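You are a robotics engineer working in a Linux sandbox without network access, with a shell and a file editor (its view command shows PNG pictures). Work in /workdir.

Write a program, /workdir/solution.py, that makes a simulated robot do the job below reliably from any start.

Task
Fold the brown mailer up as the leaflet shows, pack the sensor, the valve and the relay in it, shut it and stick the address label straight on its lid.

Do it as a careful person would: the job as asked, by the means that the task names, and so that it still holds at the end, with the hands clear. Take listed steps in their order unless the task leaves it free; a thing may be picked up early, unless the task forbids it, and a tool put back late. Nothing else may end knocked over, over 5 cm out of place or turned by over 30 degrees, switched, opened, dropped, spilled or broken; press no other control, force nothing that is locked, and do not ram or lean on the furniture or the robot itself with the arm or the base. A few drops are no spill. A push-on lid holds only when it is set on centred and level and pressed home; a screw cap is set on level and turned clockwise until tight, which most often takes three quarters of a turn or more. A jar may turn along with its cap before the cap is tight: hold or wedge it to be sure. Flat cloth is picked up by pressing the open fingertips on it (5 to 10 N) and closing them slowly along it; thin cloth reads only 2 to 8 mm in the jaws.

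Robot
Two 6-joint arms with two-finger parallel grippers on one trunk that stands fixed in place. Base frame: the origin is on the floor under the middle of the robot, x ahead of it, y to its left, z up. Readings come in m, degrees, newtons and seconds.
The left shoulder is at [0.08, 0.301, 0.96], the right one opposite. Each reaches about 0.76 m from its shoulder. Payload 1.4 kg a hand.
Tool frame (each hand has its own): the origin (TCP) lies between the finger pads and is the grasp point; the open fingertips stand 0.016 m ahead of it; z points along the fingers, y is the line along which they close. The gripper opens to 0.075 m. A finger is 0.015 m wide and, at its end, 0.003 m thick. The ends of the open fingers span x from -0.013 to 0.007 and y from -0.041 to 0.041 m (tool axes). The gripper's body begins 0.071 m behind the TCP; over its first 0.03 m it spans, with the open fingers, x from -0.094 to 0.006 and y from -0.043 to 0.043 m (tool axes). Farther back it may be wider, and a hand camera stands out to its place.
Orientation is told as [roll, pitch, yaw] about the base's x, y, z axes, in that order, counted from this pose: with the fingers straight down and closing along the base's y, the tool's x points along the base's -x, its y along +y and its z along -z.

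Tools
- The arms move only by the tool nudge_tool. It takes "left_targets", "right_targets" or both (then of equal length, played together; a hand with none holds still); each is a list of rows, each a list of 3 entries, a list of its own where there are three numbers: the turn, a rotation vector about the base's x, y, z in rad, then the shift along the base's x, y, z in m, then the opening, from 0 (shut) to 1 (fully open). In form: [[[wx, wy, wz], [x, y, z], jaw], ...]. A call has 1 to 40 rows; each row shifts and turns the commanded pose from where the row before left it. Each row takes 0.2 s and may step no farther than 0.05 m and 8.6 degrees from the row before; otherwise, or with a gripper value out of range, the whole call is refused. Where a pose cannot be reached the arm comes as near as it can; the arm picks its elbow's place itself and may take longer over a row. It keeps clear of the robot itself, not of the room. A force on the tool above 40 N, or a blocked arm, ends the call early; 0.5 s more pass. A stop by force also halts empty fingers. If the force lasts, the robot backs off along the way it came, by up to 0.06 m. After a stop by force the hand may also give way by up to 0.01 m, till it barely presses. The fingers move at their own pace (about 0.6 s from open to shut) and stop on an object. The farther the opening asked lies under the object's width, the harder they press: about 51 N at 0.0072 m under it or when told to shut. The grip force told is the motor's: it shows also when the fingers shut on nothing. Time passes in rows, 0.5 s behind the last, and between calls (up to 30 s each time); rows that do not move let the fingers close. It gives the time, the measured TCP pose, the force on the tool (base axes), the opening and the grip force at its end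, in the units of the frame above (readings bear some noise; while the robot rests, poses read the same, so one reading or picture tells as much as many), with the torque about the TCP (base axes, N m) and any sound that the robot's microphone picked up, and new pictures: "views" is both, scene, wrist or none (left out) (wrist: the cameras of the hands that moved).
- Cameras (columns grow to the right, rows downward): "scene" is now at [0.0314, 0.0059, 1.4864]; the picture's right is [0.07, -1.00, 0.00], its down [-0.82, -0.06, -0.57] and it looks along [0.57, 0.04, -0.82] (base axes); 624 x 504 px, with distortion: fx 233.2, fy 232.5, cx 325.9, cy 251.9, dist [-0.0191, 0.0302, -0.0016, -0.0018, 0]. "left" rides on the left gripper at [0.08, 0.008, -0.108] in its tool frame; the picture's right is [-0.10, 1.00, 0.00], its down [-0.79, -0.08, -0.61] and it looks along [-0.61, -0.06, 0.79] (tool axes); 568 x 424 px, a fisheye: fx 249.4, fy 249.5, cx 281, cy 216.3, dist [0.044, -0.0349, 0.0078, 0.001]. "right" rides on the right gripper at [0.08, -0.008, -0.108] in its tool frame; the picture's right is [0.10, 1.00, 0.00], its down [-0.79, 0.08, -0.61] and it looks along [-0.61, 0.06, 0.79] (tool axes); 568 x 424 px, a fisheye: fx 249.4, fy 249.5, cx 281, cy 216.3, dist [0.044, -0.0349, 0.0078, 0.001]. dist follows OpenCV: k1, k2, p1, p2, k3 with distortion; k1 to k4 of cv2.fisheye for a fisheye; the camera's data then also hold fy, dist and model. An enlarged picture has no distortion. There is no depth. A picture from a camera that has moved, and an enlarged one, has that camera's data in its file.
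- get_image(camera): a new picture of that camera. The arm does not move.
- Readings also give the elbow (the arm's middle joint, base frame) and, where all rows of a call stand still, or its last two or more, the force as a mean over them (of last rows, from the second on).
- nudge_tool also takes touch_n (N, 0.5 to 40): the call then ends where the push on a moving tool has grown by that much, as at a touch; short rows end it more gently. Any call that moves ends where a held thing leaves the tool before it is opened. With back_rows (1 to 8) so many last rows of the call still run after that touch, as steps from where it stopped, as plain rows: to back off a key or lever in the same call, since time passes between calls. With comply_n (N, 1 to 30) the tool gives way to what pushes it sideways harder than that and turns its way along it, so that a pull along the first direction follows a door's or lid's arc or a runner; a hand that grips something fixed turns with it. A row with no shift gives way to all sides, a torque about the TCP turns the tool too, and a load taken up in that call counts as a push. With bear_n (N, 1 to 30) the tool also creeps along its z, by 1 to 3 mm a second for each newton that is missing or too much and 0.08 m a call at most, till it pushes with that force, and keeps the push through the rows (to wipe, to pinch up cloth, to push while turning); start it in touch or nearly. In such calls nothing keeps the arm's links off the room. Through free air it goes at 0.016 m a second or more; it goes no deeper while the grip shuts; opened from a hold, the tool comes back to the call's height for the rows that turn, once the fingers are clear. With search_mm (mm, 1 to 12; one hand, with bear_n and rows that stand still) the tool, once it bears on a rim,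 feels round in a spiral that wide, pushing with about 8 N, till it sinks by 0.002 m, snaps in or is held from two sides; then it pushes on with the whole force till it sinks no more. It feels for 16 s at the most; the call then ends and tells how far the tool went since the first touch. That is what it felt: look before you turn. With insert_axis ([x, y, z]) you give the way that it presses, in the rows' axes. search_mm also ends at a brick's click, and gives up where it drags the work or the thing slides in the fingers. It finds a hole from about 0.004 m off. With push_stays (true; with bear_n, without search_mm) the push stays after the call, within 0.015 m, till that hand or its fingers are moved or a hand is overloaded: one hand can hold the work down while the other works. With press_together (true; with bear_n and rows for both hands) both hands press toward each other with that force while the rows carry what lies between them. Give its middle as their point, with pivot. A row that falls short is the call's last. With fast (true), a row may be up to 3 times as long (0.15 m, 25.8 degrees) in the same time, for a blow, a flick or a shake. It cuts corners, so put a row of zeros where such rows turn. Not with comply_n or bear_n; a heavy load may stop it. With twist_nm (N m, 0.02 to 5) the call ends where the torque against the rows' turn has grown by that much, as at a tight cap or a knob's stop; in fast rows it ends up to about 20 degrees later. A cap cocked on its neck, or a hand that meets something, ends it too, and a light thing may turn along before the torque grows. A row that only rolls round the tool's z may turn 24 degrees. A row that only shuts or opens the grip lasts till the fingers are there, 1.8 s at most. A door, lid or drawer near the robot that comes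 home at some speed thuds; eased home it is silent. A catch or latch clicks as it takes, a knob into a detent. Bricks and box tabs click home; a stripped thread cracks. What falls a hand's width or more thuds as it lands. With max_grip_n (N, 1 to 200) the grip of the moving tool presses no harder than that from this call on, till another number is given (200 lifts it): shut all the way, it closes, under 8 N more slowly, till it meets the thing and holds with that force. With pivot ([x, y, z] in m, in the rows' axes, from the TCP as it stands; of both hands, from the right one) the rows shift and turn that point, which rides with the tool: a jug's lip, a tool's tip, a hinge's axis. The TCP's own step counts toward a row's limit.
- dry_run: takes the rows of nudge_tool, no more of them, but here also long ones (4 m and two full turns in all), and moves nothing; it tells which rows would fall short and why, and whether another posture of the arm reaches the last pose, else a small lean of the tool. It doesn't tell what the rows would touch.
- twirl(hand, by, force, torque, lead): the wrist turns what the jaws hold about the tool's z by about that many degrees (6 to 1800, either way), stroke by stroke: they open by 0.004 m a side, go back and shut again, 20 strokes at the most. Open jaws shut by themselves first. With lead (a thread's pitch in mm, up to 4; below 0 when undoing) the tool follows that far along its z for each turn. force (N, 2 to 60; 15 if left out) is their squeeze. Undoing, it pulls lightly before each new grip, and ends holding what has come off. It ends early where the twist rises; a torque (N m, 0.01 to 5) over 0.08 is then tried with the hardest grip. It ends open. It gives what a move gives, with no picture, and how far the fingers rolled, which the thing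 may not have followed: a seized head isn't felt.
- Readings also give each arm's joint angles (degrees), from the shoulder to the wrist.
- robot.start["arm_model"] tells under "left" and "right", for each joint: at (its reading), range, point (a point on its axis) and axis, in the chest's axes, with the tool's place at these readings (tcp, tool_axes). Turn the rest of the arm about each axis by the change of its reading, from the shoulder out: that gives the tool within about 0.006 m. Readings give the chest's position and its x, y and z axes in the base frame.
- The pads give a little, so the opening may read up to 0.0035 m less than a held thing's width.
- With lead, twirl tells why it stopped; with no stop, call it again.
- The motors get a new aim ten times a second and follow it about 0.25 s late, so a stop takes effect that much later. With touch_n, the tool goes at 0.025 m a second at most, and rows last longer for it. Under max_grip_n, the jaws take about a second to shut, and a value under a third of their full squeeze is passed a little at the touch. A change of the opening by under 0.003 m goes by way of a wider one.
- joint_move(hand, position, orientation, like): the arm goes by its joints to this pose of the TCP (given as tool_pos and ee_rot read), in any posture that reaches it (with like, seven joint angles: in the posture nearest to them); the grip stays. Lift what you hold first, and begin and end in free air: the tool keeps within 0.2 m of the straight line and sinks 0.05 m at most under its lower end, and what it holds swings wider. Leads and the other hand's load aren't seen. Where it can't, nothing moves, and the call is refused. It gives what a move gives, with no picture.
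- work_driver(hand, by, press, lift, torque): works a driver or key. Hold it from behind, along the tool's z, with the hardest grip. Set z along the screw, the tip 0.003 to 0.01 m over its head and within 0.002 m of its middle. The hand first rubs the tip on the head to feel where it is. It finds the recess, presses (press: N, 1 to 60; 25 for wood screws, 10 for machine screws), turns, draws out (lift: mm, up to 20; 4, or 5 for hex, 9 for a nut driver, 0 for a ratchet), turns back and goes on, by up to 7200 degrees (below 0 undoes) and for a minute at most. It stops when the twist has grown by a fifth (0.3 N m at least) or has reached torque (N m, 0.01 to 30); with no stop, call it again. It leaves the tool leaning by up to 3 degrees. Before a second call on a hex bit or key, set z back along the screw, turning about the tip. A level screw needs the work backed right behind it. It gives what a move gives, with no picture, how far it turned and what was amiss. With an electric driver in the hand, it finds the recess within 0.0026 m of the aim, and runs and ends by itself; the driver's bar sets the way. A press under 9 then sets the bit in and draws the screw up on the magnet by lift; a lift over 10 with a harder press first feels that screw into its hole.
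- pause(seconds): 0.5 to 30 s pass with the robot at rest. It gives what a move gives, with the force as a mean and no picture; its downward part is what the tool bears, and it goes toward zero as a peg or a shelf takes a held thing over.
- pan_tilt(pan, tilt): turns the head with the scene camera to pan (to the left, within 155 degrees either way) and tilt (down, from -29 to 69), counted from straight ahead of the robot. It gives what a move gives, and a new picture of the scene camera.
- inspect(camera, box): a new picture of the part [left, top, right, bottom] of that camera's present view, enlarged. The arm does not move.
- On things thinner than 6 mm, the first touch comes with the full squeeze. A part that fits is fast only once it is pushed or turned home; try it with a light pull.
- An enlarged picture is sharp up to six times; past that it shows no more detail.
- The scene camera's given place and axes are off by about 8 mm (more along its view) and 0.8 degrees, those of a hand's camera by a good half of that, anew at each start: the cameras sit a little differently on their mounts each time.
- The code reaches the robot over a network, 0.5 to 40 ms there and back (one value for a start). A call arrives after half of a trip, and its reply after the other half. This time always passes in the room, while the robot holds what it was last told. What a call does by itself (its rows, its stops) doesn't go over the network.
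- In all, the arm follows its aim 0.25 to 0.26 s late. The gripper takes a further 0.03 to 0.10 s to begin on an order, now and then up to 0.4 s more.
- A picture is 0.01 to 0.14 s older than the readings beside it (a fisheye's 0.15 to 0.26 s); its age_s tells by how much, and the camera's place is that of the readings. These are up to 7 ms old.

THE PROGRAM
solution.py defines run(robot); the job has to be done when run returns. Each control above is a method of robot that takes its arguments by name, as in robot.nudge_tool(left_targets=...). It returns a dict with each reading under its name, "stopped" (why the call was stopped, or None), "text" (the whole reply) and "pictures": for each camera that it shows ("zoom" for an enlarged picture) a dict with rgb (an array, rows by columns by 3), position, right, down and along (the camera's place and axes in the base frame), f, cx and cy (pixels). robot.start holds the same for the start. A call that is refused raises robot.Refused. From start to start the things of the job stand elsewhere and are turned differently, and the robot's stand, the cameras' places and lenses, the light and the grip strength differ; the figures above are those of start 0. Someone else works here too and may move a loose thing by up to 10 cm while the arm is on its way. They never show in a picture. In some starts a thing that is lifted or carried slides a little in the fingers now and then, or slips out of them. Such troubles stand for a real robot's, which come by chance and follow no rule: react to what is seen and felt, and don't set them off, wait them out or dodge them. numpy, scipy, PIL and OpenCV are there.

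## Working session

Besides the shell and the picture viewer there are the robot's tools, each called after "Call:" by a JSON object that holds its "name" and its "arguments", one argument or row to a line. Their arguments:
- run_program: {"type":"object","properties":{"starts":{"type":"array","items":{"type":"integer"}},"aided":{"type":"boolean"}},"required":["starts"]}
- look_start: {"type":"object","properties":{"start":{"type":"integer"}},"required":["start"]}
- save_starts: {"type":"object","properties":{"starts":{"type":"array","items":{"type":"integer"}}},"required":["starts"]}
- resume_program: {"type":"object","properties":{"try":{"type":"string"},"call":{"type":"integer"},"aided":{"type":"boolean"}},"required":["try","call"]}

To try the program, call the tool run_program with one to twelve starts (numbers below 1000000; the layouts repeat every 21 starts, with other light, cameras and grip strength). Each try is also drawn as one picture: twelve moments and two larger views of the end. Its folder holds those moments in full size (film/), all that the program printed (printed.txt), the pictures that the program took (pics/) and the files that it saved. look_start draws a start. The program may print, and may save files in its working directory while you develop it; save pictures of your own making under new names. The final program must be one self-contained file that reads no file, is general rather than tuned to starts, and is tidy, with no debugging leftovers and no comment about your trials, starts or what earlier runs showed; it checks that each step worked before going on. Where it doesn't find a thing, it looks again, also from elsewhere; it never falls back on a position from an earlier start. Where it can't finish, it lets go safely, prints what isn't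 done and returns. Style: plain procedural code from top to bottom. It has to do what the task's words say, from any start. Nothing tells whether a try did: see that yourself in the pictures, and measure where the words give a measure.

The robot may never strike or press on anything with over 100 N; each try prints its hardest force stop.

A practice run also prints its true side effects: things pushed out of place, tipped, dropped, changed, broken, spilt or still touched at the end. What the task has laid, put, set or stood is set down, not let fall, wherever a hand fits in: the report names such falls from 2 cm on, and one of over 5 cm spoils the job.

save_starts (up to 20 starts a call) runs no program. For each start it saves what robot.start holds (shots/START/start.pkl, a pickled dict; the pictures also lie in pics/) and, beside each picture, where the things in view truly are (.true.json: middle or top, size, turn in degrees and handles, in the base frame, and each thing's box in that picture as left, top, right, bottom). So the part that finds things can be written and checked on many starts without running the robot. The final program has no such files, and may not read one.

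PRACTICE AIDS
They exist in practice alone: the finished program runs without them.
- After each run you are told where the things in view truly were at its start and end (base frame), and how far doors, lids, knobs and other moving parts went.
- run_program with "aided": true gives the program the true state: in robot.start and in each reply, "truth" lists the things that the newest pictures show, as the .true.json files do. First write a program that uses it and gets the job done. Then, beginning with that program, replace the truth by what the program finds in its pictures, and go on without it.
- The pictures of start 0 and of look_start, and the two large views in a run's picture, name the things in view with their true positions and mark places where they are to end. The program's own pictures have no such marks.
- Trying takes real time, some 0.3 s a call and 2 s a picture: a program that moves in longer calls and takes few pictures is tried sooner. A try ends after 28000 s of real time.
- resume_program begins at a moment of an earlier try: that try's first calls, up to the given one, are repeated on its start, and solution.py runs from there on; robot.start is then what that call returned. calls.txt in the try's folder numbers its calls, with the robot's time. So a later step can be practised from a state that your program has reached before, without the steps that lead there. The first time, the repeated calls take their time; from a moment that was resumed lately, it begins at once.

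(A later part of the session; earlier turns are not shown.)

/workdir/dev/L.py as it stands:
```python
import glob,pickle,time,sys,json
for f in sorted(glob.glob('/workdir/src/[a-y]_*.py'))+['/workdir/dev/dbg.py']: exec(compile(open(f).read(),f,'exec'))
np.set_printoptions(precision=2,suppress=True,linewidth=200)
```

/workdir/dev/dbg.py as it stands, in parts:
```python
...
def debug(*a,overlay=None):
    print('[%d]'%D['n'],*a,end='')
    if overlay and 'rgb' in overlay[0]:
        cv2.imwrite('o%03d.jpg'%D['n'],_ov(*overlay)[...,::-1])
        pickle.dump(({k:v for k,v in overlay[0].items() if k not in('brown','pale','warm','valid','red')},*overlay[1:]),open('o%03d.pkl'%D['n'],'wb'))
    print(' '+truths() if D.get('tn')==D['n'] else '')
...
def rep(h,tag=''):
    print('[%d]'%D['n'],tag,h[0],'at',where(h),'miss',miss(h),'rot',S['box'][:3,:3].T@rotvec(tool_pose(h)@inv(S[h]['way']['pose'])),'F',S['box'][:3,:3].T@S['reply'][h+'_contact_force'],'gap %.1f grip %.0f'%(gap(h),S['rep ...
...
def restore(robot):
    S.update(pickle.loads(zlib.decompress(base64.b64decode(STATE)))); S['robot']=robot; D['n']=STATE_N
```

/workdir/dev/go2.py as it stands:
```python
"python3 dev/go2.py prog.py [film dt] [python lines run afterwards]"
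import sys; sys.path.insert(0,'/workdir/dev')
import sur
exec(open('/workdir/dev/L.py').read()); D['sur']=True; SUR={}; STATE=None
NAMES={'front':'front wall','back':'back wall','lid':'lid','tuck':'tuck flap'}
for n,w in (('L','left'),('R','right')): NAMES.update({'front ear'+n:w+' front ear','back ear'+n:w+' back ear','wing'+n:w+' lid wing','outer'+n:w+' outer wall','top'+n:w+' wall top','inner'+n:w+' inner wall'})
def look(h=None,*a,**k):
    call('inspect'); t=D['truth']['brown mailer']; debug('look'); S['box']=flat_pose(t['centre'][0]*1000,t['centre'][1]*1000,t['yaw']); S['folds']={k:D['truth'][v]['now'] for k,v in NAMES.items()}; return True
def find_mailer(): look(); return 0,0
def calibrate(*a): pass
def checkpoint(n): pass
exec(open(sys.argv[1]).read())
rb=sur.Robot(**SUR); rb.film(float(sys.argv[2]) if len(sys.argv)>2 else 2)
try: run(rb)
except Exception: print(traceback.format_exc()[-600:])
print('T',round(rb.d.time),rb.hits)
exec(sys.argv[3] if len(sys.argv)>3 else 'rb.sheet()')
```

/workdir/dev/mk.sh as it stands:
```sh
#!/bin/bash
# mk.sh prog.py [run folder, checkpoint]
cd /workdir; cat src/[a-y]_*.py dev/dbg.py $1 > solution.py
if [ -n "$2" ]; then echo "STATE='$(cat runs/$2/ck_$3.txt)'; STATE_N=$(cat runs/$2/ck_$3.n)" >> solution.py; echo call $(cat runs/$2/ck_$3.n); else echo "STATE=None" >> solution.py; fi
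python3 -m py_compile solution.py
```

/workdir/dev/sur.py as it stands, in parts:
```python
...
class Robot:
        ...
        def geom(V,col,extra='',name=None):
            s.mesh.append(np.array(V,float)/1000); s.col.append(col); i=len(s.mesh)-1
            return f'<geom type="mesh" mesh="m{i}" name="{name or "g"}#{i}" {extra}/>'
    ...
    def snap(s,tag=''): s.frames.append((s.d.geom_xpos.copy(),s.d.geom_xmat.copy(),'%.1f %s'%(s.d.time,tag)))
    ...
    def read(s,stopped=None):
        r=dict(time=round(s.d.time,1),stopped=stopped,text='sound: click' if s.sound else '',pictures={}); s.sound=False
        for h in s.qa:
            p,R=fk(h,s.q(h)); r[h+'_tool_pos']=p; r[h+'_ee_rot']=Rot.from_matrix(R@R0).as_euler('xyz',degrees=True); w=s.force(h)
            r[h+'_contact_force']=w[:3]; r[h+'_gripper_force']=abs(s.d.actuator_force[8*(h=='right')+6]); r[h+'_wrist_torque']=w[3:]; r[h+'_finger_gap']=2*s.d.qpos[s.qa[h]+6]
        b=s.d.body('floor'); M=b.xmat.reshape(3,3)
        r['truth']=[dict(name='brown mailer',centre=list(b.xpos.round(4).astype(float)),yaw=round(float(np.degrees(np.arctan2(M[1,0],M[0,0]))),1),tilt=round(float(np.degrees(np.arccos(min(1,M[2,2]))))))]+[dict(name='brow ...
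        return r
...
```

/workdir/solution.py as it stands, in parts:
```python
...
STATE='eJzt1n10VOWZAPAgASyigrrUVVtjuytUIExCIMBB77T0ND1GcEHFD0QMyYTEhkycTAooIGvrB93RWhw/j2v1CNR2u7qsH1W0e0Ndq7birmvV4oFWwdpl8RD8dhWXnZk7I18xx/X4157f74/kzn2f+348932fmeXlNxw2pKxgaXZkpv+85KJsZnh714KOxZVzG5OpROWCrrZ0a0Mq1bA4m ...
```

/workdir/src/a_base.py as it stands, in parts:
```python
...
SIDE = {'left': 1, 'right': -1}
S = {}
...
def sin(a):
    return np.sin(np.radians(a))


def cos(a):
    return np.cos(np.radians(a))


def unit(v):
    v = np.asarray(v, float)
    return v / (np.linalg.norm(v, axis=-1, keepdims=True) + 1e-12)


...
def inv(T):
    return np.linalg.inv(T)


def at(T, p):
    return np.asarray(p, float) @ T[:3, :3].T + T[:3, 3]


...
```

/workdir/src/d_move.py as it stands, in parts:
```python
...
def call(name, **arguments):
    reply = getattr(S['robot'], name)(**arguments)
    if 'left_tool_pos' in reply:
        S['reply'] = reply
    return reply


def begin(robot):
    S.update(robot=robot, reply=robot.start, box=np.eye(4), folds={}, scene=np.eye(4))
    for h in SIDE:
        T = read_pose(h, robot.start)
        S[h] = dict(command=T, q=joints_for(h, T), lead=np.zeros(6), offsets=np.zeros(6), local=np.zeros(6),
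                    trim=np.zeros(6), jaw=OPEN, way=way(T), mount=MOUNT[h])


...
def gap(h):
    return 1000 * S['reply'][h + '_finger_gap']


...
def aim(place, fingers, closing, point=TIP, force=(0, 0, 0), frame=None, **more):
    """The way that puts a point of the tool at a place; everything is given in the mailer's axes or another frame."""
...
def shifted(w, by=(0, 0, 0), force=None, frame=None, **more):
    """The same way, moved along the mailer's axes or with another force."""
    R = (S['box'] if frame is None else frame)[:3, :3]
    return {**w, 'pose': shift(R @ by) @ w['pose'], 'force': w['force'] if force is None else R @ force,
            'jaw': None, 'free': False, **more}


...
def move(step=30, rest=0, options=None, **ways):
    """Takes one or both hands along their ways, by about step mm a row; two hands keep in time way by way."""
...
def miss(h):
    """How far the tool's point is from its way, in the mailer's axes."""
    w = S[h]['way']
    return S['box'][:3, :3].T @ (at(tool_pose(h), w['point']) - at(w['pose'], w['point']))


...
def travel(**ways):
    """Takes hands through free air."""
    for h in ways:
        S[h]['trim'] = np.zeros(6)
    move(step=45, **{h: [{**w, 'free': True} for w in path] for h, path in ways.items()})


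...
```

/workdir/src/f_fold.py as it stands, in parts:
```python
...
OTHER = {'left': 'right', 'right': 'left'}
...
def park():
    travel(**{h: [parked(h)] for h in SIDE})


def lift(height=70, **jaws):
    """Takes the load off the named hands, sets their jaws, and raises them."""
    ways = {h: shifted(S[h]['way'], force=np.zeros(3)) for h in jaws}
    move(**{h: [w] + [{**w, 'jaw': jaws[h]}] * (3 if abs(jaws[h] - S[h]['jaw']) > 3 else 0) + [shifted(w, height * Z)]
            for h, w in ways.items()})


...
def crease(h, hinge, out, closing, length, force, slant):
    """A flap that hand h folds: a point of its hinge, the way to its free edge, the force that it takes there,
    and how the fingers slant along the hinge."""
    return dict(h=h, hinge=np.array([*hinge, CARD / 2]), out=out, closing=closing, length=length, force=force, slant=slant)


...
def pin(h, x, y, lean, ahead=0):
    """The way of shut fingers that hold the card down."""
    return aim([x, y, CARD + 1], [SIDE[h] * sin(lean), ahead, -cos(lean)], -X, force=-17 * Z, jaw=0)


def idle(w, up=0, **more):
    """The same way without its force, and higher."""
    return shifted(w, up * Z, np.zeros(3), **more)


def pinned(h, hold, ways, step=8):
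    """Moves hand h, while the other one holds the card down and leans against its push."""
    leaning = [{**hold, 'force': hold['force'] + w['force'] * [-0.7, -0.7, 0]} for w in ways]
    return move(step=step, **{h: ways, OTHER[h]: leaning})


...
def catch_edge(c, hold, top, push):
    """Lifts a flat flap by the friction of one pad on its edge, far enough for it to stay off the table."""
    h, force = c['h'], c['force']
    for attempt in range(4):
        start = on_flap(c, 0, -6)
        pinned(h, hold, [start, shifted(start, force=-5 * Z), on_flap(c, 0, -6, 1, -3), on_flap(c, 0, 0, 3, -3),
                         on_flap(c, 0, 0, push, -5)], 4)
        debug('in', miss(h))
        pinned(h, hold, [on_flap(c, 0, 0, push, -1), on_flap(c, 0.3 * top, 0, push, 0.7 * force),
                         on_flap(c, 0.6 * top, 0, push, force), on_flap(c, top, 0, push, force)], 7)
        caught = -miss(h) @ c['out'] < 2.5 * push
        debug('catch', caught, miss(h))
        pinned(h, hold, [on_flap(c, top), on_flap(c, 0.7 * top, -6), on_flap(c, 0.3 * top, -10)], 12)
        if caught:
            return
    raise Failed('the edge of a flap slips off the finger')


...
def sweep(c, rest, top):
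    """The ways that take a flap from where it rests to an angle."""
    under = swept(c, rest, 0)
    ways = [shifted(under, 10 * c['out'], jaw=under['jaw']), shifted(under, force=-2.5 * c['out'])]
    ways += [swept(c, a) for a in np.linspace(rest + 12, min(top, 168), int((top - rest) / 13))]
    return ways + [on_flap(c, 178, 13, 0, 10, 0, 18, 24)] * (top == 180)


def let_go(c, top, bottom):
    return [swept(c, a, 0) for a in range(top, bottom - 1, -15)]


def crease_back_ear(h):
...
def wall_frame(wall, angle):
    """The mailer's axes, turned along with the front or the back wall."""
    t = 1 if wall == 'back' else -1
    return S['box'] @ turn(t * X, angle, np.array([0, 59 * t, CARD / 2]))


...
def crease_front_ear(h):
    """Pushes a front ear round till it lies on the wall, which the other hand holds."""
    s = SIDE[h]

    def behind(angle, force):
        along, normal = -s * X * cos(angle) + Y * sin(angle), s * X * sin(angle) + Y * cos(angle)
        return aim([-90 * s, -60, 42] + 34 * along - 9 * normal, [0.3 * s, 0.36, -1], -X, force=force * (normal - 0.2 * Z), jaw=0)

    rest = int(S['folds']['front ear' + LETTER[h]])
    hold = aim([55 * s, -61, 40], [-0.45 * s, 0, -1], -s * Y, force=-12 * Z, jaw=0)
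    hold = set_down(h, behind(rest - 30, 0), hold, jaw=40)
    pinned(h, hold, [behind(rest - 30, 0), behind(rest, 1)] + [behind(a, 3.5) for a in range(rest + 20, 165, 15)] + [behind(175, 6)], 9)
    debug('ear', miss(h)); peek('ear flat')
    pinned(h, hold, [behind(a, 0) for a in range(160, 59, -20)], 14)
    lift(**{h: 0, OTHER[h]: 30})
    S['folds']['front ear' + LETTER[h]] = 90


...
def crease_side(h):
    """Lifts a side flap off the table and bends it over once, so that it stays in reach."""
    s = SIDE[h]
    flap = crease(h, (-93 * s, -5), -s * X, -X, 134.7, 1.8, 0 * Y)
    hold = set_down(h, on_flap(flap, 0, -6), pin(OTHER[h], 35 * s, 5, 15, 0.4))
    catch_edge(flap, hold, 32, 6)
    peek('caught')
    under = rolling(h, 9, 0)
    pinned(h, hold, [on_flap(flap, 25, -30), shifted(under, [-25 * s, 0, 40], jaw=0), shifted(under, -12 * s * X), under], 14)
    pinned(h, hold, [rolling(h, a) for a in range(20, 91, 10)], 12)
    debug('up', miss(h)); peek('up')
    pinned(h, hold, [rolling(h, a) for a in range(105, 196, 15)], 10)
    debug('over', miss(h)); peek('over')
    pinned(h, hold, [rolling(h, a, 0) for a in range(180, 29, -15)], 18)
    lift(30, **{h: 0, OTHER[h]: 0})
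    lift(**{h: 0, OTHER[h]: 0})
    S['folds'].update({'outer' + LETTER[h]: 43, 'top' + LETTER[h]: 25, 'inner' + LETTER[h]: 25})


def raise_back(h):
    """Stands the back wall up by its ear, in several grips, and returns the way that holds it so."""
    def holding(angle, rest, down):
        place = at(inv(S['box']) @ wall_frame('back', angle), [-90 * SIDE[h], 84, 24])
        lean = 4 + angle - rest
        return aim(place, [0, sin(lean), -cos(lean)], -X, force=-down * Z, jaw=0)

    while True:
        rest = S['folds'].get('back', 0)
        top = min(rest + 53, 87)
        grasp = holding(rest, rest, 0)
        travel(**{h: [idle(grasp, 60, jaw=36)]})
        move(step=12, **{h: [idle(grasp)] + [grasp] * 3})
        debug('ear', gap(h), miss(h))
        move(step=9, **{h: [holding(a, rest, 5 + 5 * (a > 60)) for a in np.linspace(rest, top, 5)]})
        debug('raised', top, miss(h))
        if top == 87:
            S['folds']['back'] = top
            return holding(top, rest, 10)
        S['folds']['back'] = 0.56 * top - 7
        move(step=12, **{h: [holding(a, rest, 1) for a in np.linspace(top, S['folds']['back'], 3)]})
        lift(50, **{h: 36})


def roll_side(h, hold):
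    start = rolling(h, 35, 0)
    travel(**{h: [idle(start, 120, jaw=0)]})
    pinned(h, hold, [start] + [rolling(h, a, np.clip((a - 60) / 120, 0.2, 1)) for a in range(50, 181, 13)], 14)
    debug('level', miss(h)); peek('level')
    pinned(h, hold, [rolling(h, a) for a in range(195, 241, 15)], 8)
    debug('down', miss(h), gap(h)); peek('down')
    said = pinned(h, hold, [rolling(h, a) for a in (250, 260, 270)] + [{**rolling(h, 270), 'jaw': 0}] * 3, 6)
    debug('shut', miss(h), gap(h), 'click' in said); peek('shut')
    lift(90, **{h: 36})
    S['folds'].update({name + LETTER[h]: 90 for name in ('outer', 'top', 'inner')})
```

View /workdir/scratch/m.png

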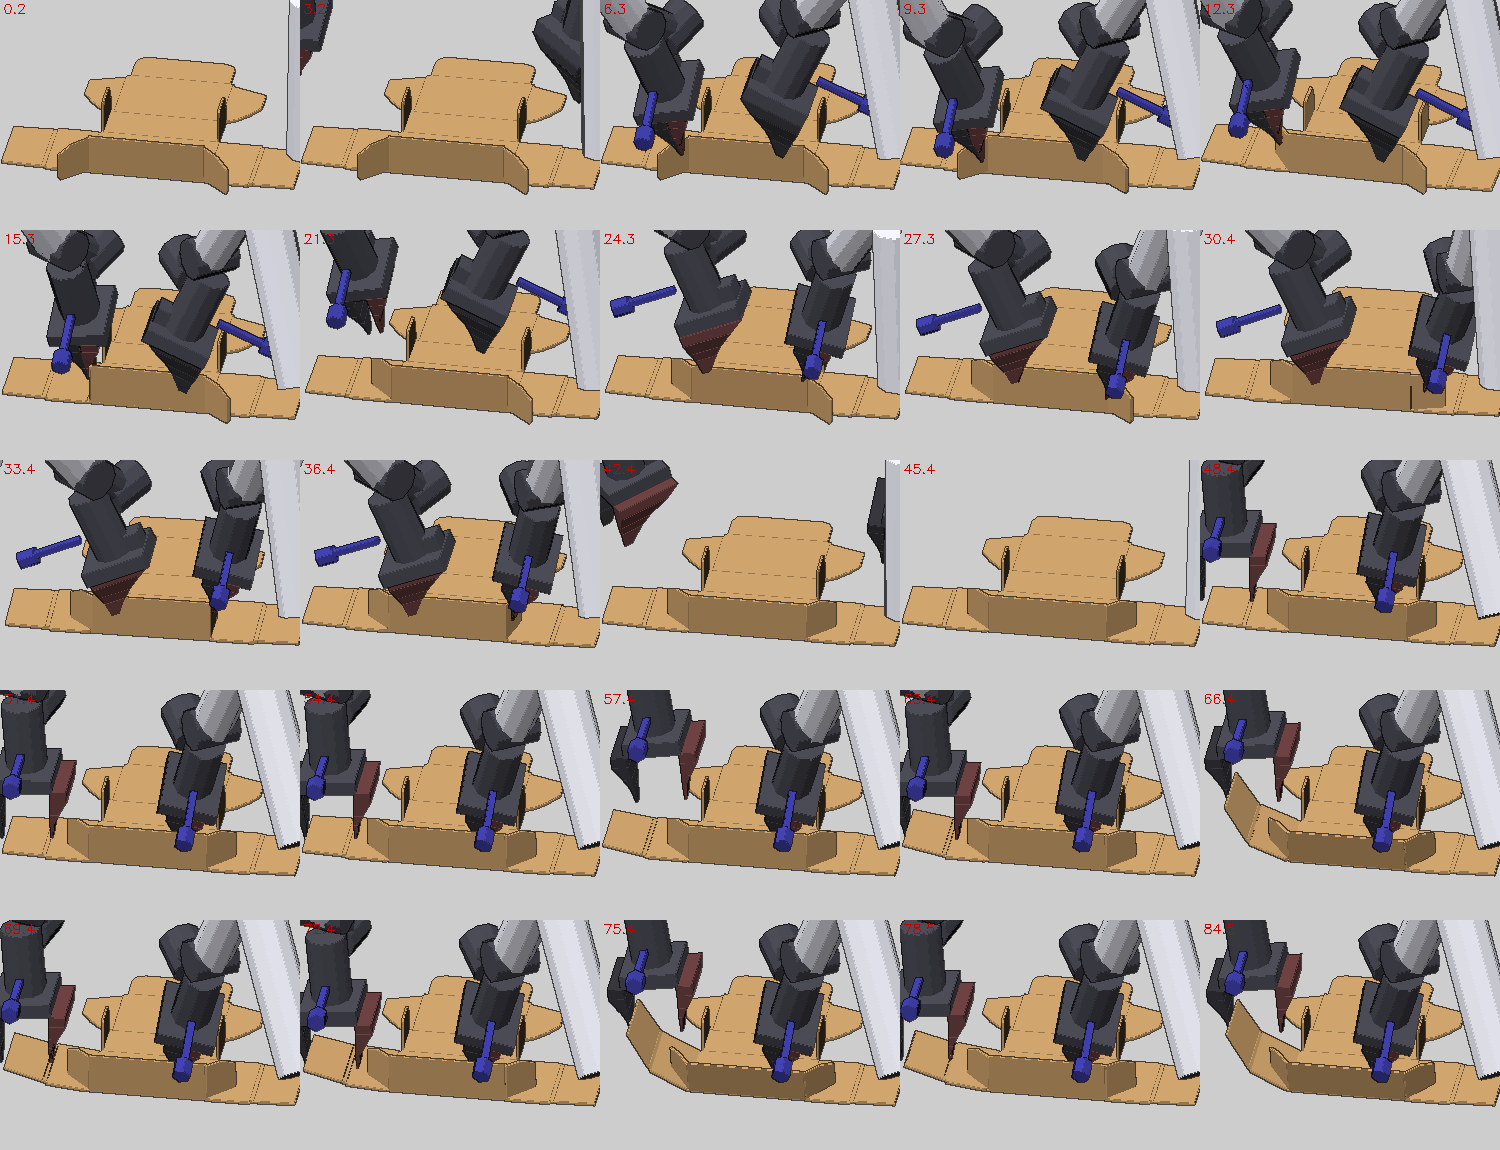

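```bash
cd /workdir; cat >> dev/sur.py <<'E'
def contacts(s,thr=0.4):
    f=np.zeros(6); o={}
    for i in range(s.d.ncon):
        g=' / '.join(sorted(s.m.geom(x).name.split('#')[0] for x in s.d.contact.geom[i])); mujoco.mj_contactForce(s.m,s.d,i,f)
        if f[0]>thr and 'table' not in g: o[g]=round(o.get(g,0)+float(f[0]),1)
    return o
Robot.contacts=contacts
E
cat > dev/t2.py <<'E'
SUR=dict(pose=(0.395,0.0,-90),angles={'front wall':86,'left back ear':90,'right back ear':90,'left front ear':-39,'right front ear':-39})
def peek(*a,**k): print(S['robot'].contacts()); S['robot'].snap()
def run(robot):
    begin(robot); look(); park(); robot.fdt=None; robot.frames=[]
    crease_front_ear('left')
E
python3 dev/go2.py dev/t2.py 3 "rb.sheet(views=((10,30),(-90,10),(0,89)),n=25,cols=3,W=400,H=330,sc=1650,c=(0.36,0.07,0.79))" | cut -c1-420
```

```text
[1] look | front=86 Lfrontear=-39 Lbackear=90 Rfrontear=-39 Rbackear=90 box[395.   0. 742.] y-90 t0
[4] look | front=86 Lfrontear=-39 Lbackear=90 Rfrontear=-39 Rbackear=90 box[0. 0. 2.] y-0 t0
[6] ear [-35.01  -0.51  -4.88] | front=90 Lfrontear=88 Lbackear=90 Rfrontear=-39 Rbackear=90 box[ 1. -3.  1.] y2 t0
{'left front ear / left tip': 3.2, 'left finger / left front ear': 6.8, 'front wall / right tip': 101.7, 'front wall / right finger': 4.1}
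T 21 {'BODY left cam': (10.4, 9), 'front wall / right finger': (10.2, 17), 'left finger / left front ear': (10.5, 15)}
```

View /workdir/scratch/m.png

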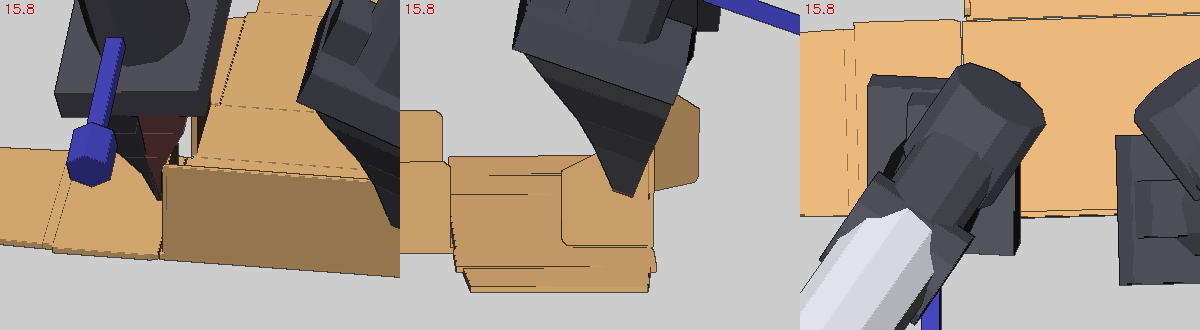

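```bash
cd /workdir; python3 - <<'E'
p='src/f_fold.py'; s=open(p).read()
s=s.replace('''        return aim([-90 * s, -60, 42] + 34 * along - 9 * normal, [0.3 * s, 0.36, -1], -X, force=force * (normal - 0.2 * Z), jaw=0)''','''        return aim([-90 * s, -60, 38] + 40 * along - 7 * normal, [0.3 * s, 0.02, -1] + 0.3 * normal, -X, force=force * normal, jaw=0)''')
s=s.replace("behind(a, 3.5)","behind(a, 3)")
s=s.replace('''    catch_edge(flap, hold, 32, 6)''','''    catch_edge(flap, hold, 25, 4)''').replace("caught = -miss(h) @ c['out'] < 2.5 * push","caught = -miss(h) @ c['out'] < 17")
open(p,'w').write(s)
E
python3 dev/go2.py dev/t1.py 3 "rb.sheet(views=((10,30),),n=25,cols=5,W=300,H=230,sc=650)" | sed 's/ear=/=/g' | cut -c1-720
```

```text
[1] look | front=86 Lfront=-39 Lback=90 Rfront=-39 Rback=90 box[395.   0. 742.] y-90 t0
[4] look | front=86 Lfront=-39 Lback=90 Rfront=-39 Rback=90 box[0. 0. 2.] y-0 t0
[6] ear [-12.2   -9.05  -0.93] | front=90 Lfront=175 Lback=90 Rfront=-39 Rback=90 box[-2. -5.  2.] y3 t0
[7] ear flat | front=90 Lfront=175 Lback=90 Rfront=-39 Rback=90 box[-2. -5.  2.] y3 t0
[11] look | front=86 Lfront=91 Lback=90 Rfront=-39 Rback=90 box[-1. -6.  2.] y1 t0
[13] ear [13.99 -6.01 -0.53] | front=89 Lfront=91 Lback=90 Rfront=175 Rback=90 box[-0. -3.  2.] y-2 t0
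[14] ear flat | front=89 Lfront=91 Lback=90 Rfront=175 Rback=90 box[-0. -3.  2.] y-2 t0
[18] look | front=86 Lfront=91 Lback=90 Rfront=91 Rback=90 box[-3. -3.  2.] y-0 t0
[20] look | front=86 Lfront=91 Lback=90 Rfront=91 Rback=90 box[0. 0. 2.] y-0 t0
[22] in [-2.52 -0.68  0.19] | front=86 Lfront=91 Lback=90 Rfront=91 Rback=90 box[-0.  0.  1.] y-0 t0
[23] catch True [ 2.04 -0.49 -0.08] | front=86 Lfront=91 Lback=90 Louter=16 Lwalltop=9 Linner=9 Rfront=91 Rback=90 box[0. 0. 1.] y-0 t0
[25] caught | front=86 Lfront=91 Lback=90 Louter=2 Rfront=91 Rback=90 box[-0.  0.  1.] y-0 t0
[27] up [ 5.22 -7.5  -2.73] | front=86 Lfront=91 Lback=90 Louter=2 Lwalltop=1 Rfront=91 Rback=90 box[-0.  0.  1.] y-0 t0
[28] up | front=86 Lfront=91 Lback=90 Louter=2 Lwalltop=1 Rfront=91 Rback=90 box[-0.  0.  1.] y-0 t0
[29] over [-14.92 -16.93 -18.66] | front=86 Lfront=91 Lback=90 Louter=2 Lwalltop=1 Rfront=91 Rback=90 box[-0.  0.  1.] y-0 t0
[30] over | front=86 Lfront=91 Lback=90 Louter=2 Lwalltop=1 Rfront=91 Rback=90 box[-0.  0.  1.] y-0 t0
[35] look | front=86 Lfront=91 Lback=90 Louter=2 Lwalltop=1 Rfront=91 Rback=90 box[-0.  0.  2.] y-0 t0
[37] ear 1.7314171364984052 [ 0.09 -1.49 -0.26] | front=86 Lfront=91 Lback=90 Louter=2 Lwalltop=1 Rfront=91 Rback=90 box[ 0. -0.  2.] y-0 t0
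[38] raised 53.0 [ 1.68  0.08 -1.38] | front=86 back=43 Lfront=91 Lback=90 Louter=2 Lwalltop=1 Rfront=91 Rback=90 box[ 2. -6.  2.] y0 t0
[42] ear 1.7333163028452827 [ 0.83 -1.18 -0.2 ] | front=86 back=15 Lfront=91 Lback=90 Louter=2 Lwalltop=1 Rfront=91 Rback=90 box[ 1. -8. 17.] y-0 t15
[43] raised 75.68 [0.37 3.05 6.93] | front=86 back=43 Lfront=91 Lback=90 Louter=2 Lwalltop=1 Rfront=91 Rback=91 box[  1. -11.   1.] y0 t0
[47] ear 1.7024014580062603 [-0.01 -1.   -0.15] | front=86 back=16 Lfront=91 Lback=90 Louter=2 Lwalltop=1 Rfront=91 Rback=90 box[  0. -12.  18.] y-0 t16
[48] raised 87 [-0.44  4.06 10.27] | front=86 back=38 Lfront=91 Lback=90 Louter=2 Lwalltop=1 Rfront=91 Rback=91 box[ -0. -14.   1.] y-0 t0
[50] level [-15.37 -17.47 -20.87] | front=86 back=31 Lfront=91 Lback=90 Louter=2 Lwalltop=1 Rfront=91 Rback=90 box[ -1. -15.   1.] y-1 t0
[51] level | front=86 back=31 Lfront=91 Lback=90 Louter=2 Lwalltop=1 Rfront=91 Rback=90 box[ -1. -15.   1.] y-1 t0
[52] down [-2.58 -3.43 -3.21] 29.7999988364065 | front=86 back=30 Lfront=91 Lback=90 Louter=2 Lwalltop=1 Rfront=91 Rback=90 box[ -1. -15.   1.] y-1 t0
[53] down | front=86 back=30 Lfront=91 Lback=90 Louter=2 Lwalltop=1 Rfront=91 Rback=90 box[ -1. -15.   1.] y-1 t0
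[54] shut [2.7  1.44 0.91] -0.4978893191391595 False | front=87 back=30 Lfront=94 Lback=90 Louter=2 Lwalltop=1 Rfront=91 Rback=90 box[ -1. -16.   1.] y-1 t0
[55] shut | front=87 back=30 Lfront=94 Lback=90 Louter=2 Lwalltop=1 Rfront=91 Rback=90 box[ -1. -16.   1.] y-1 t0
[59] look | front=86 back=16 Lfront=91 Lback=90 Louter=2 Lwalltop=1 Rfront=91 Rback=90 box[ -1. -17.  17.] y-1 t15
T 137 {'front wall / right finger': (9.9, 10), 'left finger / left front ear': (51.8, 127), 'front wall / left finger': (9.6, 39), 'right finger / right front ear': (1.4, 32), 'right back ear / right finger': (17.2, 115)}
```

```bash
cd /workdir; python3 - <<'E'
p='src/f_fold.py'; s=open(p).read()
a=s.index('def raise_back('); b=s.index('def roll_side(')
s=s[:a]+'''def raise_back(h):
    """Stands the back wall up by its ear, which turns in a light grip, and returns the way that holds it so."""
    g = OTHER[h]

    def holding(angle, force, down=0):
        T = inv(S['box']) @ wall_frame('back', angle)
        lean = 5 + 0.44 * angle
        return aim(at(T, [-90 * SIDE[h], 95, 36]), [0, sin(lean), -cos(lean)], -X, [-3, 0, 4],
                   force * T[:3, :3] @ unit([0, -1, 1]) - down * Z, jaw=0)

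    grasp, hold = holding(0, 0), pin(g, 35 * SIDE[h], -12, 10, 0.5)
    travel(**{h: [idle(grasp, 70, jaw=36)], g: [idle(hold, 130, jaw=0), idle(hold, 30)]})
    move(step=12, **{h: [idle(grasp)], g: [idle(hold), hold]})
    move(rest=3, options={'max_grip_n': 15}, **{h: [grasp]})
    debug('ear', gap(h), miss(h))
    pinned(g=0) if 0 else None
    for top in (30,60,85):
        pinned(h, hold, [holding(a, 6.5) for a in np.linspace(top-22, top, 3)])
        rep(h); peek('raised',c=(0,40,60))
    move(options={'max_grip_n': 200}, rest=2, **{h: [holding(85, 6.5)]})
    held = holding(85, 0, 9)
    move(**{h: [held], g: [shifted(hold, force=-8 * Z)]})
    rep(h); peek('held',c=(0,40,60))
    lift(120, **{g: 0})
    rep(h); peek('alone',c=(0,40,60))
    S['folds']['back'] = 85
    return held


'''.replace("    pinned(g=0) if 0 else None\n","")+s[b:]
s=s.replace("catch_edge(flap, hold, 25, 4)","catch_edge(flap, hold, 36, 5)").replace("@ c['out'] < 17","@ c['out'] < 22")
open(p,'w').write(s)
E
cat > dev/t1.py <<'E'
SUR=dict(pose=(0.395,0.0,-90),angles={'front wall':86,'left back ear':90,'right back ear':90,'left front ear':90,'right front ear':90})
def run(robot):
    begin(robot); look(); park()
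    crease_side('left'); park(); look()
    hold=raise_back('right')
    roll_side('left',hold); lift(right=36); park(); look()
E
python3 dev/go2.py dev/t1.py 2 "rb.sheet(views=((10,20),),n=25,cols=5,W=300,H=230,sc=650)" | sed -E 's/[LR](front|back)ear=(89|90|91) //g' | cut -c1-720
```

```text
[1] look | front=86 box[395.   0. 742.] y-90 t0
[4] look | front=86 box[0. 0. 2.] y-0 t0
[6] in [-0.3  -0.99  0.21] | front=86 box[-0.  0.  1.] y-0 t0
[7] catch True [ 2.6  -0.61 -0.56] | front=86 Louter=26 Lwalltop=10 Linner=10 box[0. 0. 1.] y-0 t0
[9] caught | front=86 Louter=7 box[-0.  0.  1.] y-0 t0
[11] up [2.72 1.13 1.7 ] | front=86 Louter=87 Lwalltop=7 Linner=6 box[0. 0. 1.] y-0 t0
[12] up | front=86 Louter=87 Lwalltop=7 Linner=6 box[0. 0. 1.] y-0 t0
[13] over [-2.15 -0.23 -1.7 ] | front=86 Louter=89 Lwalltop=95 Linner=11 box[0. 0. 1.] y-0 t0
[14] over | front=86 Louter=89 Lwalltop=95 Linner=11 box[0. 0. 1.] y-0 t0
[19] look | front=86 Louter=43 Lwalltop=46 box[0. 0. 2.] y-0 t0
[22] ear 2.231837911153832 [-0.1  -0.55 -0.92] | front=86 Louter=43 Lwalltop=46 box[0. 0. 1.] y-0 t0
[23]  r at [99.2  69.35 44.41] miss [ 9.2  -3.57 -4.96] rot [-1.08 -1.3  -2.27] F [ 0.88 10.22 -6.97] gap 2.7 grip 15
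[24] raised | front=86 back=17 Louter=43 Lwalltop=46 Rbackear=92 box[ 4. -7.  1.] y-4 t0
[25]  r at [101.15  50.39  49.24] miss [11.15  3.27 -0.69] rot [ 0.55 -1.03 -3.37] F [ 0.94 12.27 -3.71] gap 2.9 grip 15
[26] raised | front=86 back=33 Louter=43 Lwalltop=46 box[ 5. -9.  1.] y-6 t0
[27]  r at [100.67  38.29  49.2 ] miss [10.67 10.52  8.83] rot [ 2.5  -0.44 -3.89] F [ 1.14 11.63  0.98] gap 2.5 grip 15
[28] raised | front=86 back=45 Louter=43 Lwalltop=46 Router=1 box[ 4. -9.  1.] y-6 t0
[30]  r at [101.01  38.19  48.49] miss [11.01 10.42  8.12] rot [ 2.78  0.79 -5.48] F [1.69 5.78 5.99] gap 1.4 grip 51
[31] held | front=86 back=42 Louter=43 Lwalltop=46 box[  4. -10.   1.] y-7 t0
[32]  r at [97.84 36.17 47.62] miss [7.84 8.4  7.25] rot [ 2.31 -0.06 -2.81] F [1.02 5.06 6.  ] gap 1.7 grip 51
[33] alone | front=86 back=38 Louter=43 Lwalltop=46 box[  5. -20.   2.] y-3 t0
[35] level [11.07 -5.77 23.83] | front=86 back=28 Lfrontear=92 Louter=90 Lwalltop=65 box[  2. -33.   1.] y-2 t0
[36] level | front=86 back=28 Lfrontear=92 Louter=90 Lwalltop=65 box[  2. -33.   1.] y-2 t0
[37] down [ 8.69  2.6  41.95] 29.863109423875372 | front=85 back=27 Lfrontear=100 Louter=91 Lwalltop=83 Linner=2 box[  3. -33.   1.] y-3 t0
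[38] down | front=85 back=27 Lfrontear=100 Louter=91 Lwalltop=83 Linner=2 box[  3. -33.   1.] y-3 t0
[39] shut [13.39 11.78 45.82] -2.413650862837559 False | front=85 back=26 Lfrontear=99 Louter=91 Lwalltop=100 Linner=5 box[  3. -32.   1.] y-4 t0
[40] shut | front=85 back=26 Lfrontear=99 Louter=91 Lwalltop=100 Linner=5 box[  3. -32.   1.] y-4 t0
[44] look | front=86 back=16 Louter=44 Lwalltop=54 box[ 23. -36.  18.] y-0 t16
T 77 {'right back ear / right finger': (11.0, 69)}
```

View /workdir/scratch/m.png

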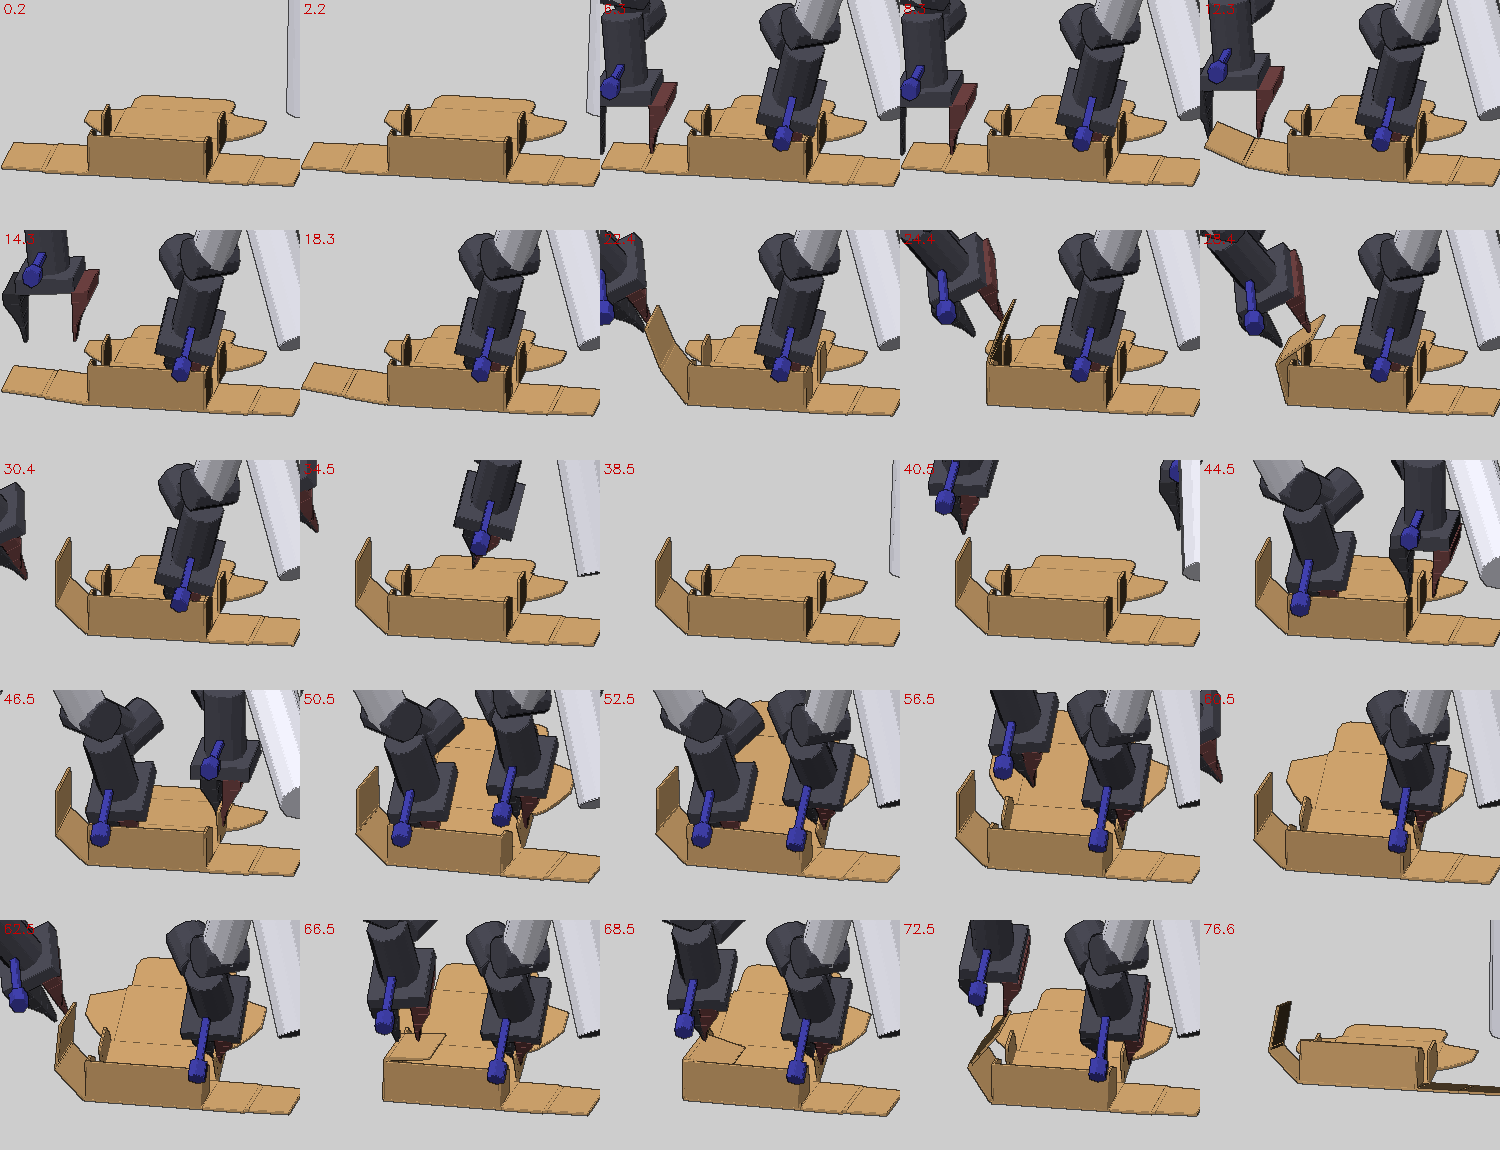

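```bash
cd /workdir; cat > dev/e17.py <<'E'
SUR=dict(pose=(0.395,0.0,-83),angles={'front wall':86,'left back ear':90,'left front ear':-39,'right front ear':-39})
ALL=lambda a:{k:a for k in('front','front earL','front earR','back earL','back earR')}
def run(robot):
    if STATE: restore(robot)
    else: begin(robot); look(); park()
    if STATE:
        wall = crease('left', (-38, -59), -Y, Y, 65, 4.5, 0.4 * X); far = pin('right', 22, 30, 50)
        pinned('left', far, sweep(wall, 40, 180)); pinned('left', far, let_go(wall, 165, 60), 12); lift(left=S['left']['jaw'], right=0)
        S['folds'].update({'front': 86, 'front earL': -39, 'front earR': -39})
    park(); look(unsure=ALL(5))
    crease_back_ear('right'); checkpoint('br')
    crease_front_ear('left'); crease_front_ear('right'); park(); look(moved=7,unsure=ALL(8)); checkpoint('ears')
    crease_side('left'); park(); look(moved=7,unsure={'outerL':8,'topL':20,'innerL':20}); checkpoint('side')
    h,g='right','left'
    def holding(angle, lean, force=(0,0,0)):
        T = inv(S['box']) @ wall_frame('back', angle)
        return aim(at(T, [-90 * SIDE[h], 82, 24]), [0, sin(lean), -cos(lean)], -X, force=force, jaw=0)
    grasp, hold = holding(0, 5), pin(g, -20, -12, 12, 0.5)
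    travel(**{h: [idle(grasp, 70, jaw=36)], g: [idle(hold, 130, jaw=0), idle(hold, 30)]})
    move(step=12, **{h: [idle(grasp)]+[grasp]*3, g: [idle(hold), hold]}); rep(h)
    for top in (25,50):
        pinned(h, hold, [holding(a, a+5,-3*Z) for a in np.linspace(top-15, top, 3)]); rep(h); peek('raised',c=(0,40,60))
    call('pause',seconds=10); peek('10s',c=(0,40,60))
    move(**{h:[idle(S[h]['way'])]}); lift(120,**{g:0}); move(**{h:[holding(50,55,-6*Z)]}); rep(h); peek('alone',c=(0,40,60))
E
python3 dev/go2.py dev/e17.py 2 "pass" | sed -E 's/[LR](front|back)ear=(89|90|91) //g' | cut -c1-720; dev/mk.sh dev/e17.py 039_start1 f90
```

```text
[1] look | front=86 Lfrontear=-39 Rfrontear=-39 box[395.   0. 742.] y-83 t0
[4] look | front=86 Lfrontear=-39 Rfrontear=-39 box[0. 0. 2.] y-0 t0
[6] look | front=86 Lfrontear=-39 Rfrontear=-39 box[0. 0. 2.] y-0 t0
[9] in [-0.3  -0.83  0.2 ] | front=86 Lfrontear=-39 Rfrontear=-39 box[ 0. -0.  2.] y-0 t0
[10] catch True [-2.78 -0.64  2.2 ] | front=86 Lfrontear=-39 Rfrontear=-39 Rbackear=47 box[0. 0. 2.] y-0 t0
[12] caught | front=86 Lfrontear=-39 Rfrontear=-39 Rbackear=20 box[-0.  0.  2.] y-0 t0
[17] look | front=86 Lfrontear=-39 Rfrontear=-39 Rbackear=94 box[-0.  0.  2.] y-0 t0
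[19] ear [-11.88  -8.51  -1.07] | front=90 Lfrontear=175 Rfrontear=-39 Rbackear=94 box[-2. -5.  2.] y3 t0
[20] ear flat | front=90 Lfrontear=175 Rfrontear=-39 Rbackear=94 box[-2. -5.  2.] y3 t0
[24] look | front=86 Rfrontear=-39 Rbackear=94 box[-1. -5.  2.] y1 t0
[26] ear [14.82 -5.6   0.45] | front=89 Rfrontear=174 Rbackear=94 box[ 0. -3.  2.] y-2 t0
[27] ear flat | front=89 Rfrontear=174 Rbackear=94 box[ 0. -3.  2.] y-2 t0
[31] look | front=86 Rbackear=94 box[-3. -3.  2.] y-0 t0
[33] look | front=86 Rbackear=94 box[-0. -0.  2.] y-0 t0
[35] in [ 0.09 -0.99  0.22] | front=86 Rbackear=94 box[-0.  0.  1.] y-0 t0
[36] catch True [ 2.55 -0.5  -0.54] | front=86 Louter=26 Lwalltop=10 Linner=9 Rbackear=94 box[0. 0. 1.] y-0 t0
[38] caught | front=86 Louter=7 Rbackear=94 box[-0.  0.  1.] y-0 t0
[40] up [ 2.57 -0.46  1.08] | front=86 Louter=87 Lwalltop=6 Linner=6 Rbackear=94 box[-0.  0.  1.] y-0 t0
[41] up | front=86 Louter=87 Lwalltop=6 Linner=6 Rbackear=94 box[-0.  0.  1.] y-0 t0
[42] over [-2.32 -0.87 -2.02] | front=86 Louter=89 Lwalltop=96 Linner=11 Rbackear=94 box[0. 0. 1.] y-0 t0
[43] over | front=86 Louter=89 Lwalltop=96 Linner=11 Rbackear=94 box[0. 0. 1.] y-0 t0
[48] look | front=86 Louter=43 Lwalltop=46 Rbackear=94 box[-0.  0.  2.] y-0 t0
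[50]  r at [89.91 80.2  23.63] miss [-0.09 -1.8  -0.37] rot [-0.35 -0.18  0.01] F [0.39 0.78 3.46] gap 1.7 grip 51
[51]  r at [90.26 71.16 29.45] miss [ 0.26  0.82 -2.16] rot [-0.07  0.18 -0.06] F [-1.    6.48 -3.69] gap 1.8 grip 51
[52] raised | front=86 back=21 Louter=43 Lwalltop=46 box[ 0. -0.  1.] y-0 t0
[53]  r at [91.55 58.53 32.25] miss [ 1.55  1.99 -1.33] rot [-0.07  0.17 -0.33] F [0.5  3.89 3.74] gap 1.7 grip 51
[54] raised | front=86 back=42 Louter=43 Lwalltop=46 box[ 1. -1.  1.] y-1 t0
[56] 10s | front=86 back=39 Louter=43 Lwalltop=46 box[ 1. -1.  1.] y-1 t0
[59]  r at [93.05 58.16 32.25] miss [ 3.05  1.61 -1.33] rot [ 0.55 -0.42 -0.71] F [0.35 2.65 6.89] gap 1.8 grip 51
[60] alone | front=86 back=30 Louter=43 Lwalltop=46 box[ 3. -8.  2.] y-1 t0
T 131 {'BODY left cam': (3.2, 38), 'front wall / right finger': (10.5, 42), 'front wall / left finger': (9.9, 67), 'right back ear / right finger': (9.7, 128), 'GUARD left j5/right j5': (1.1, 128)}
call 71
```

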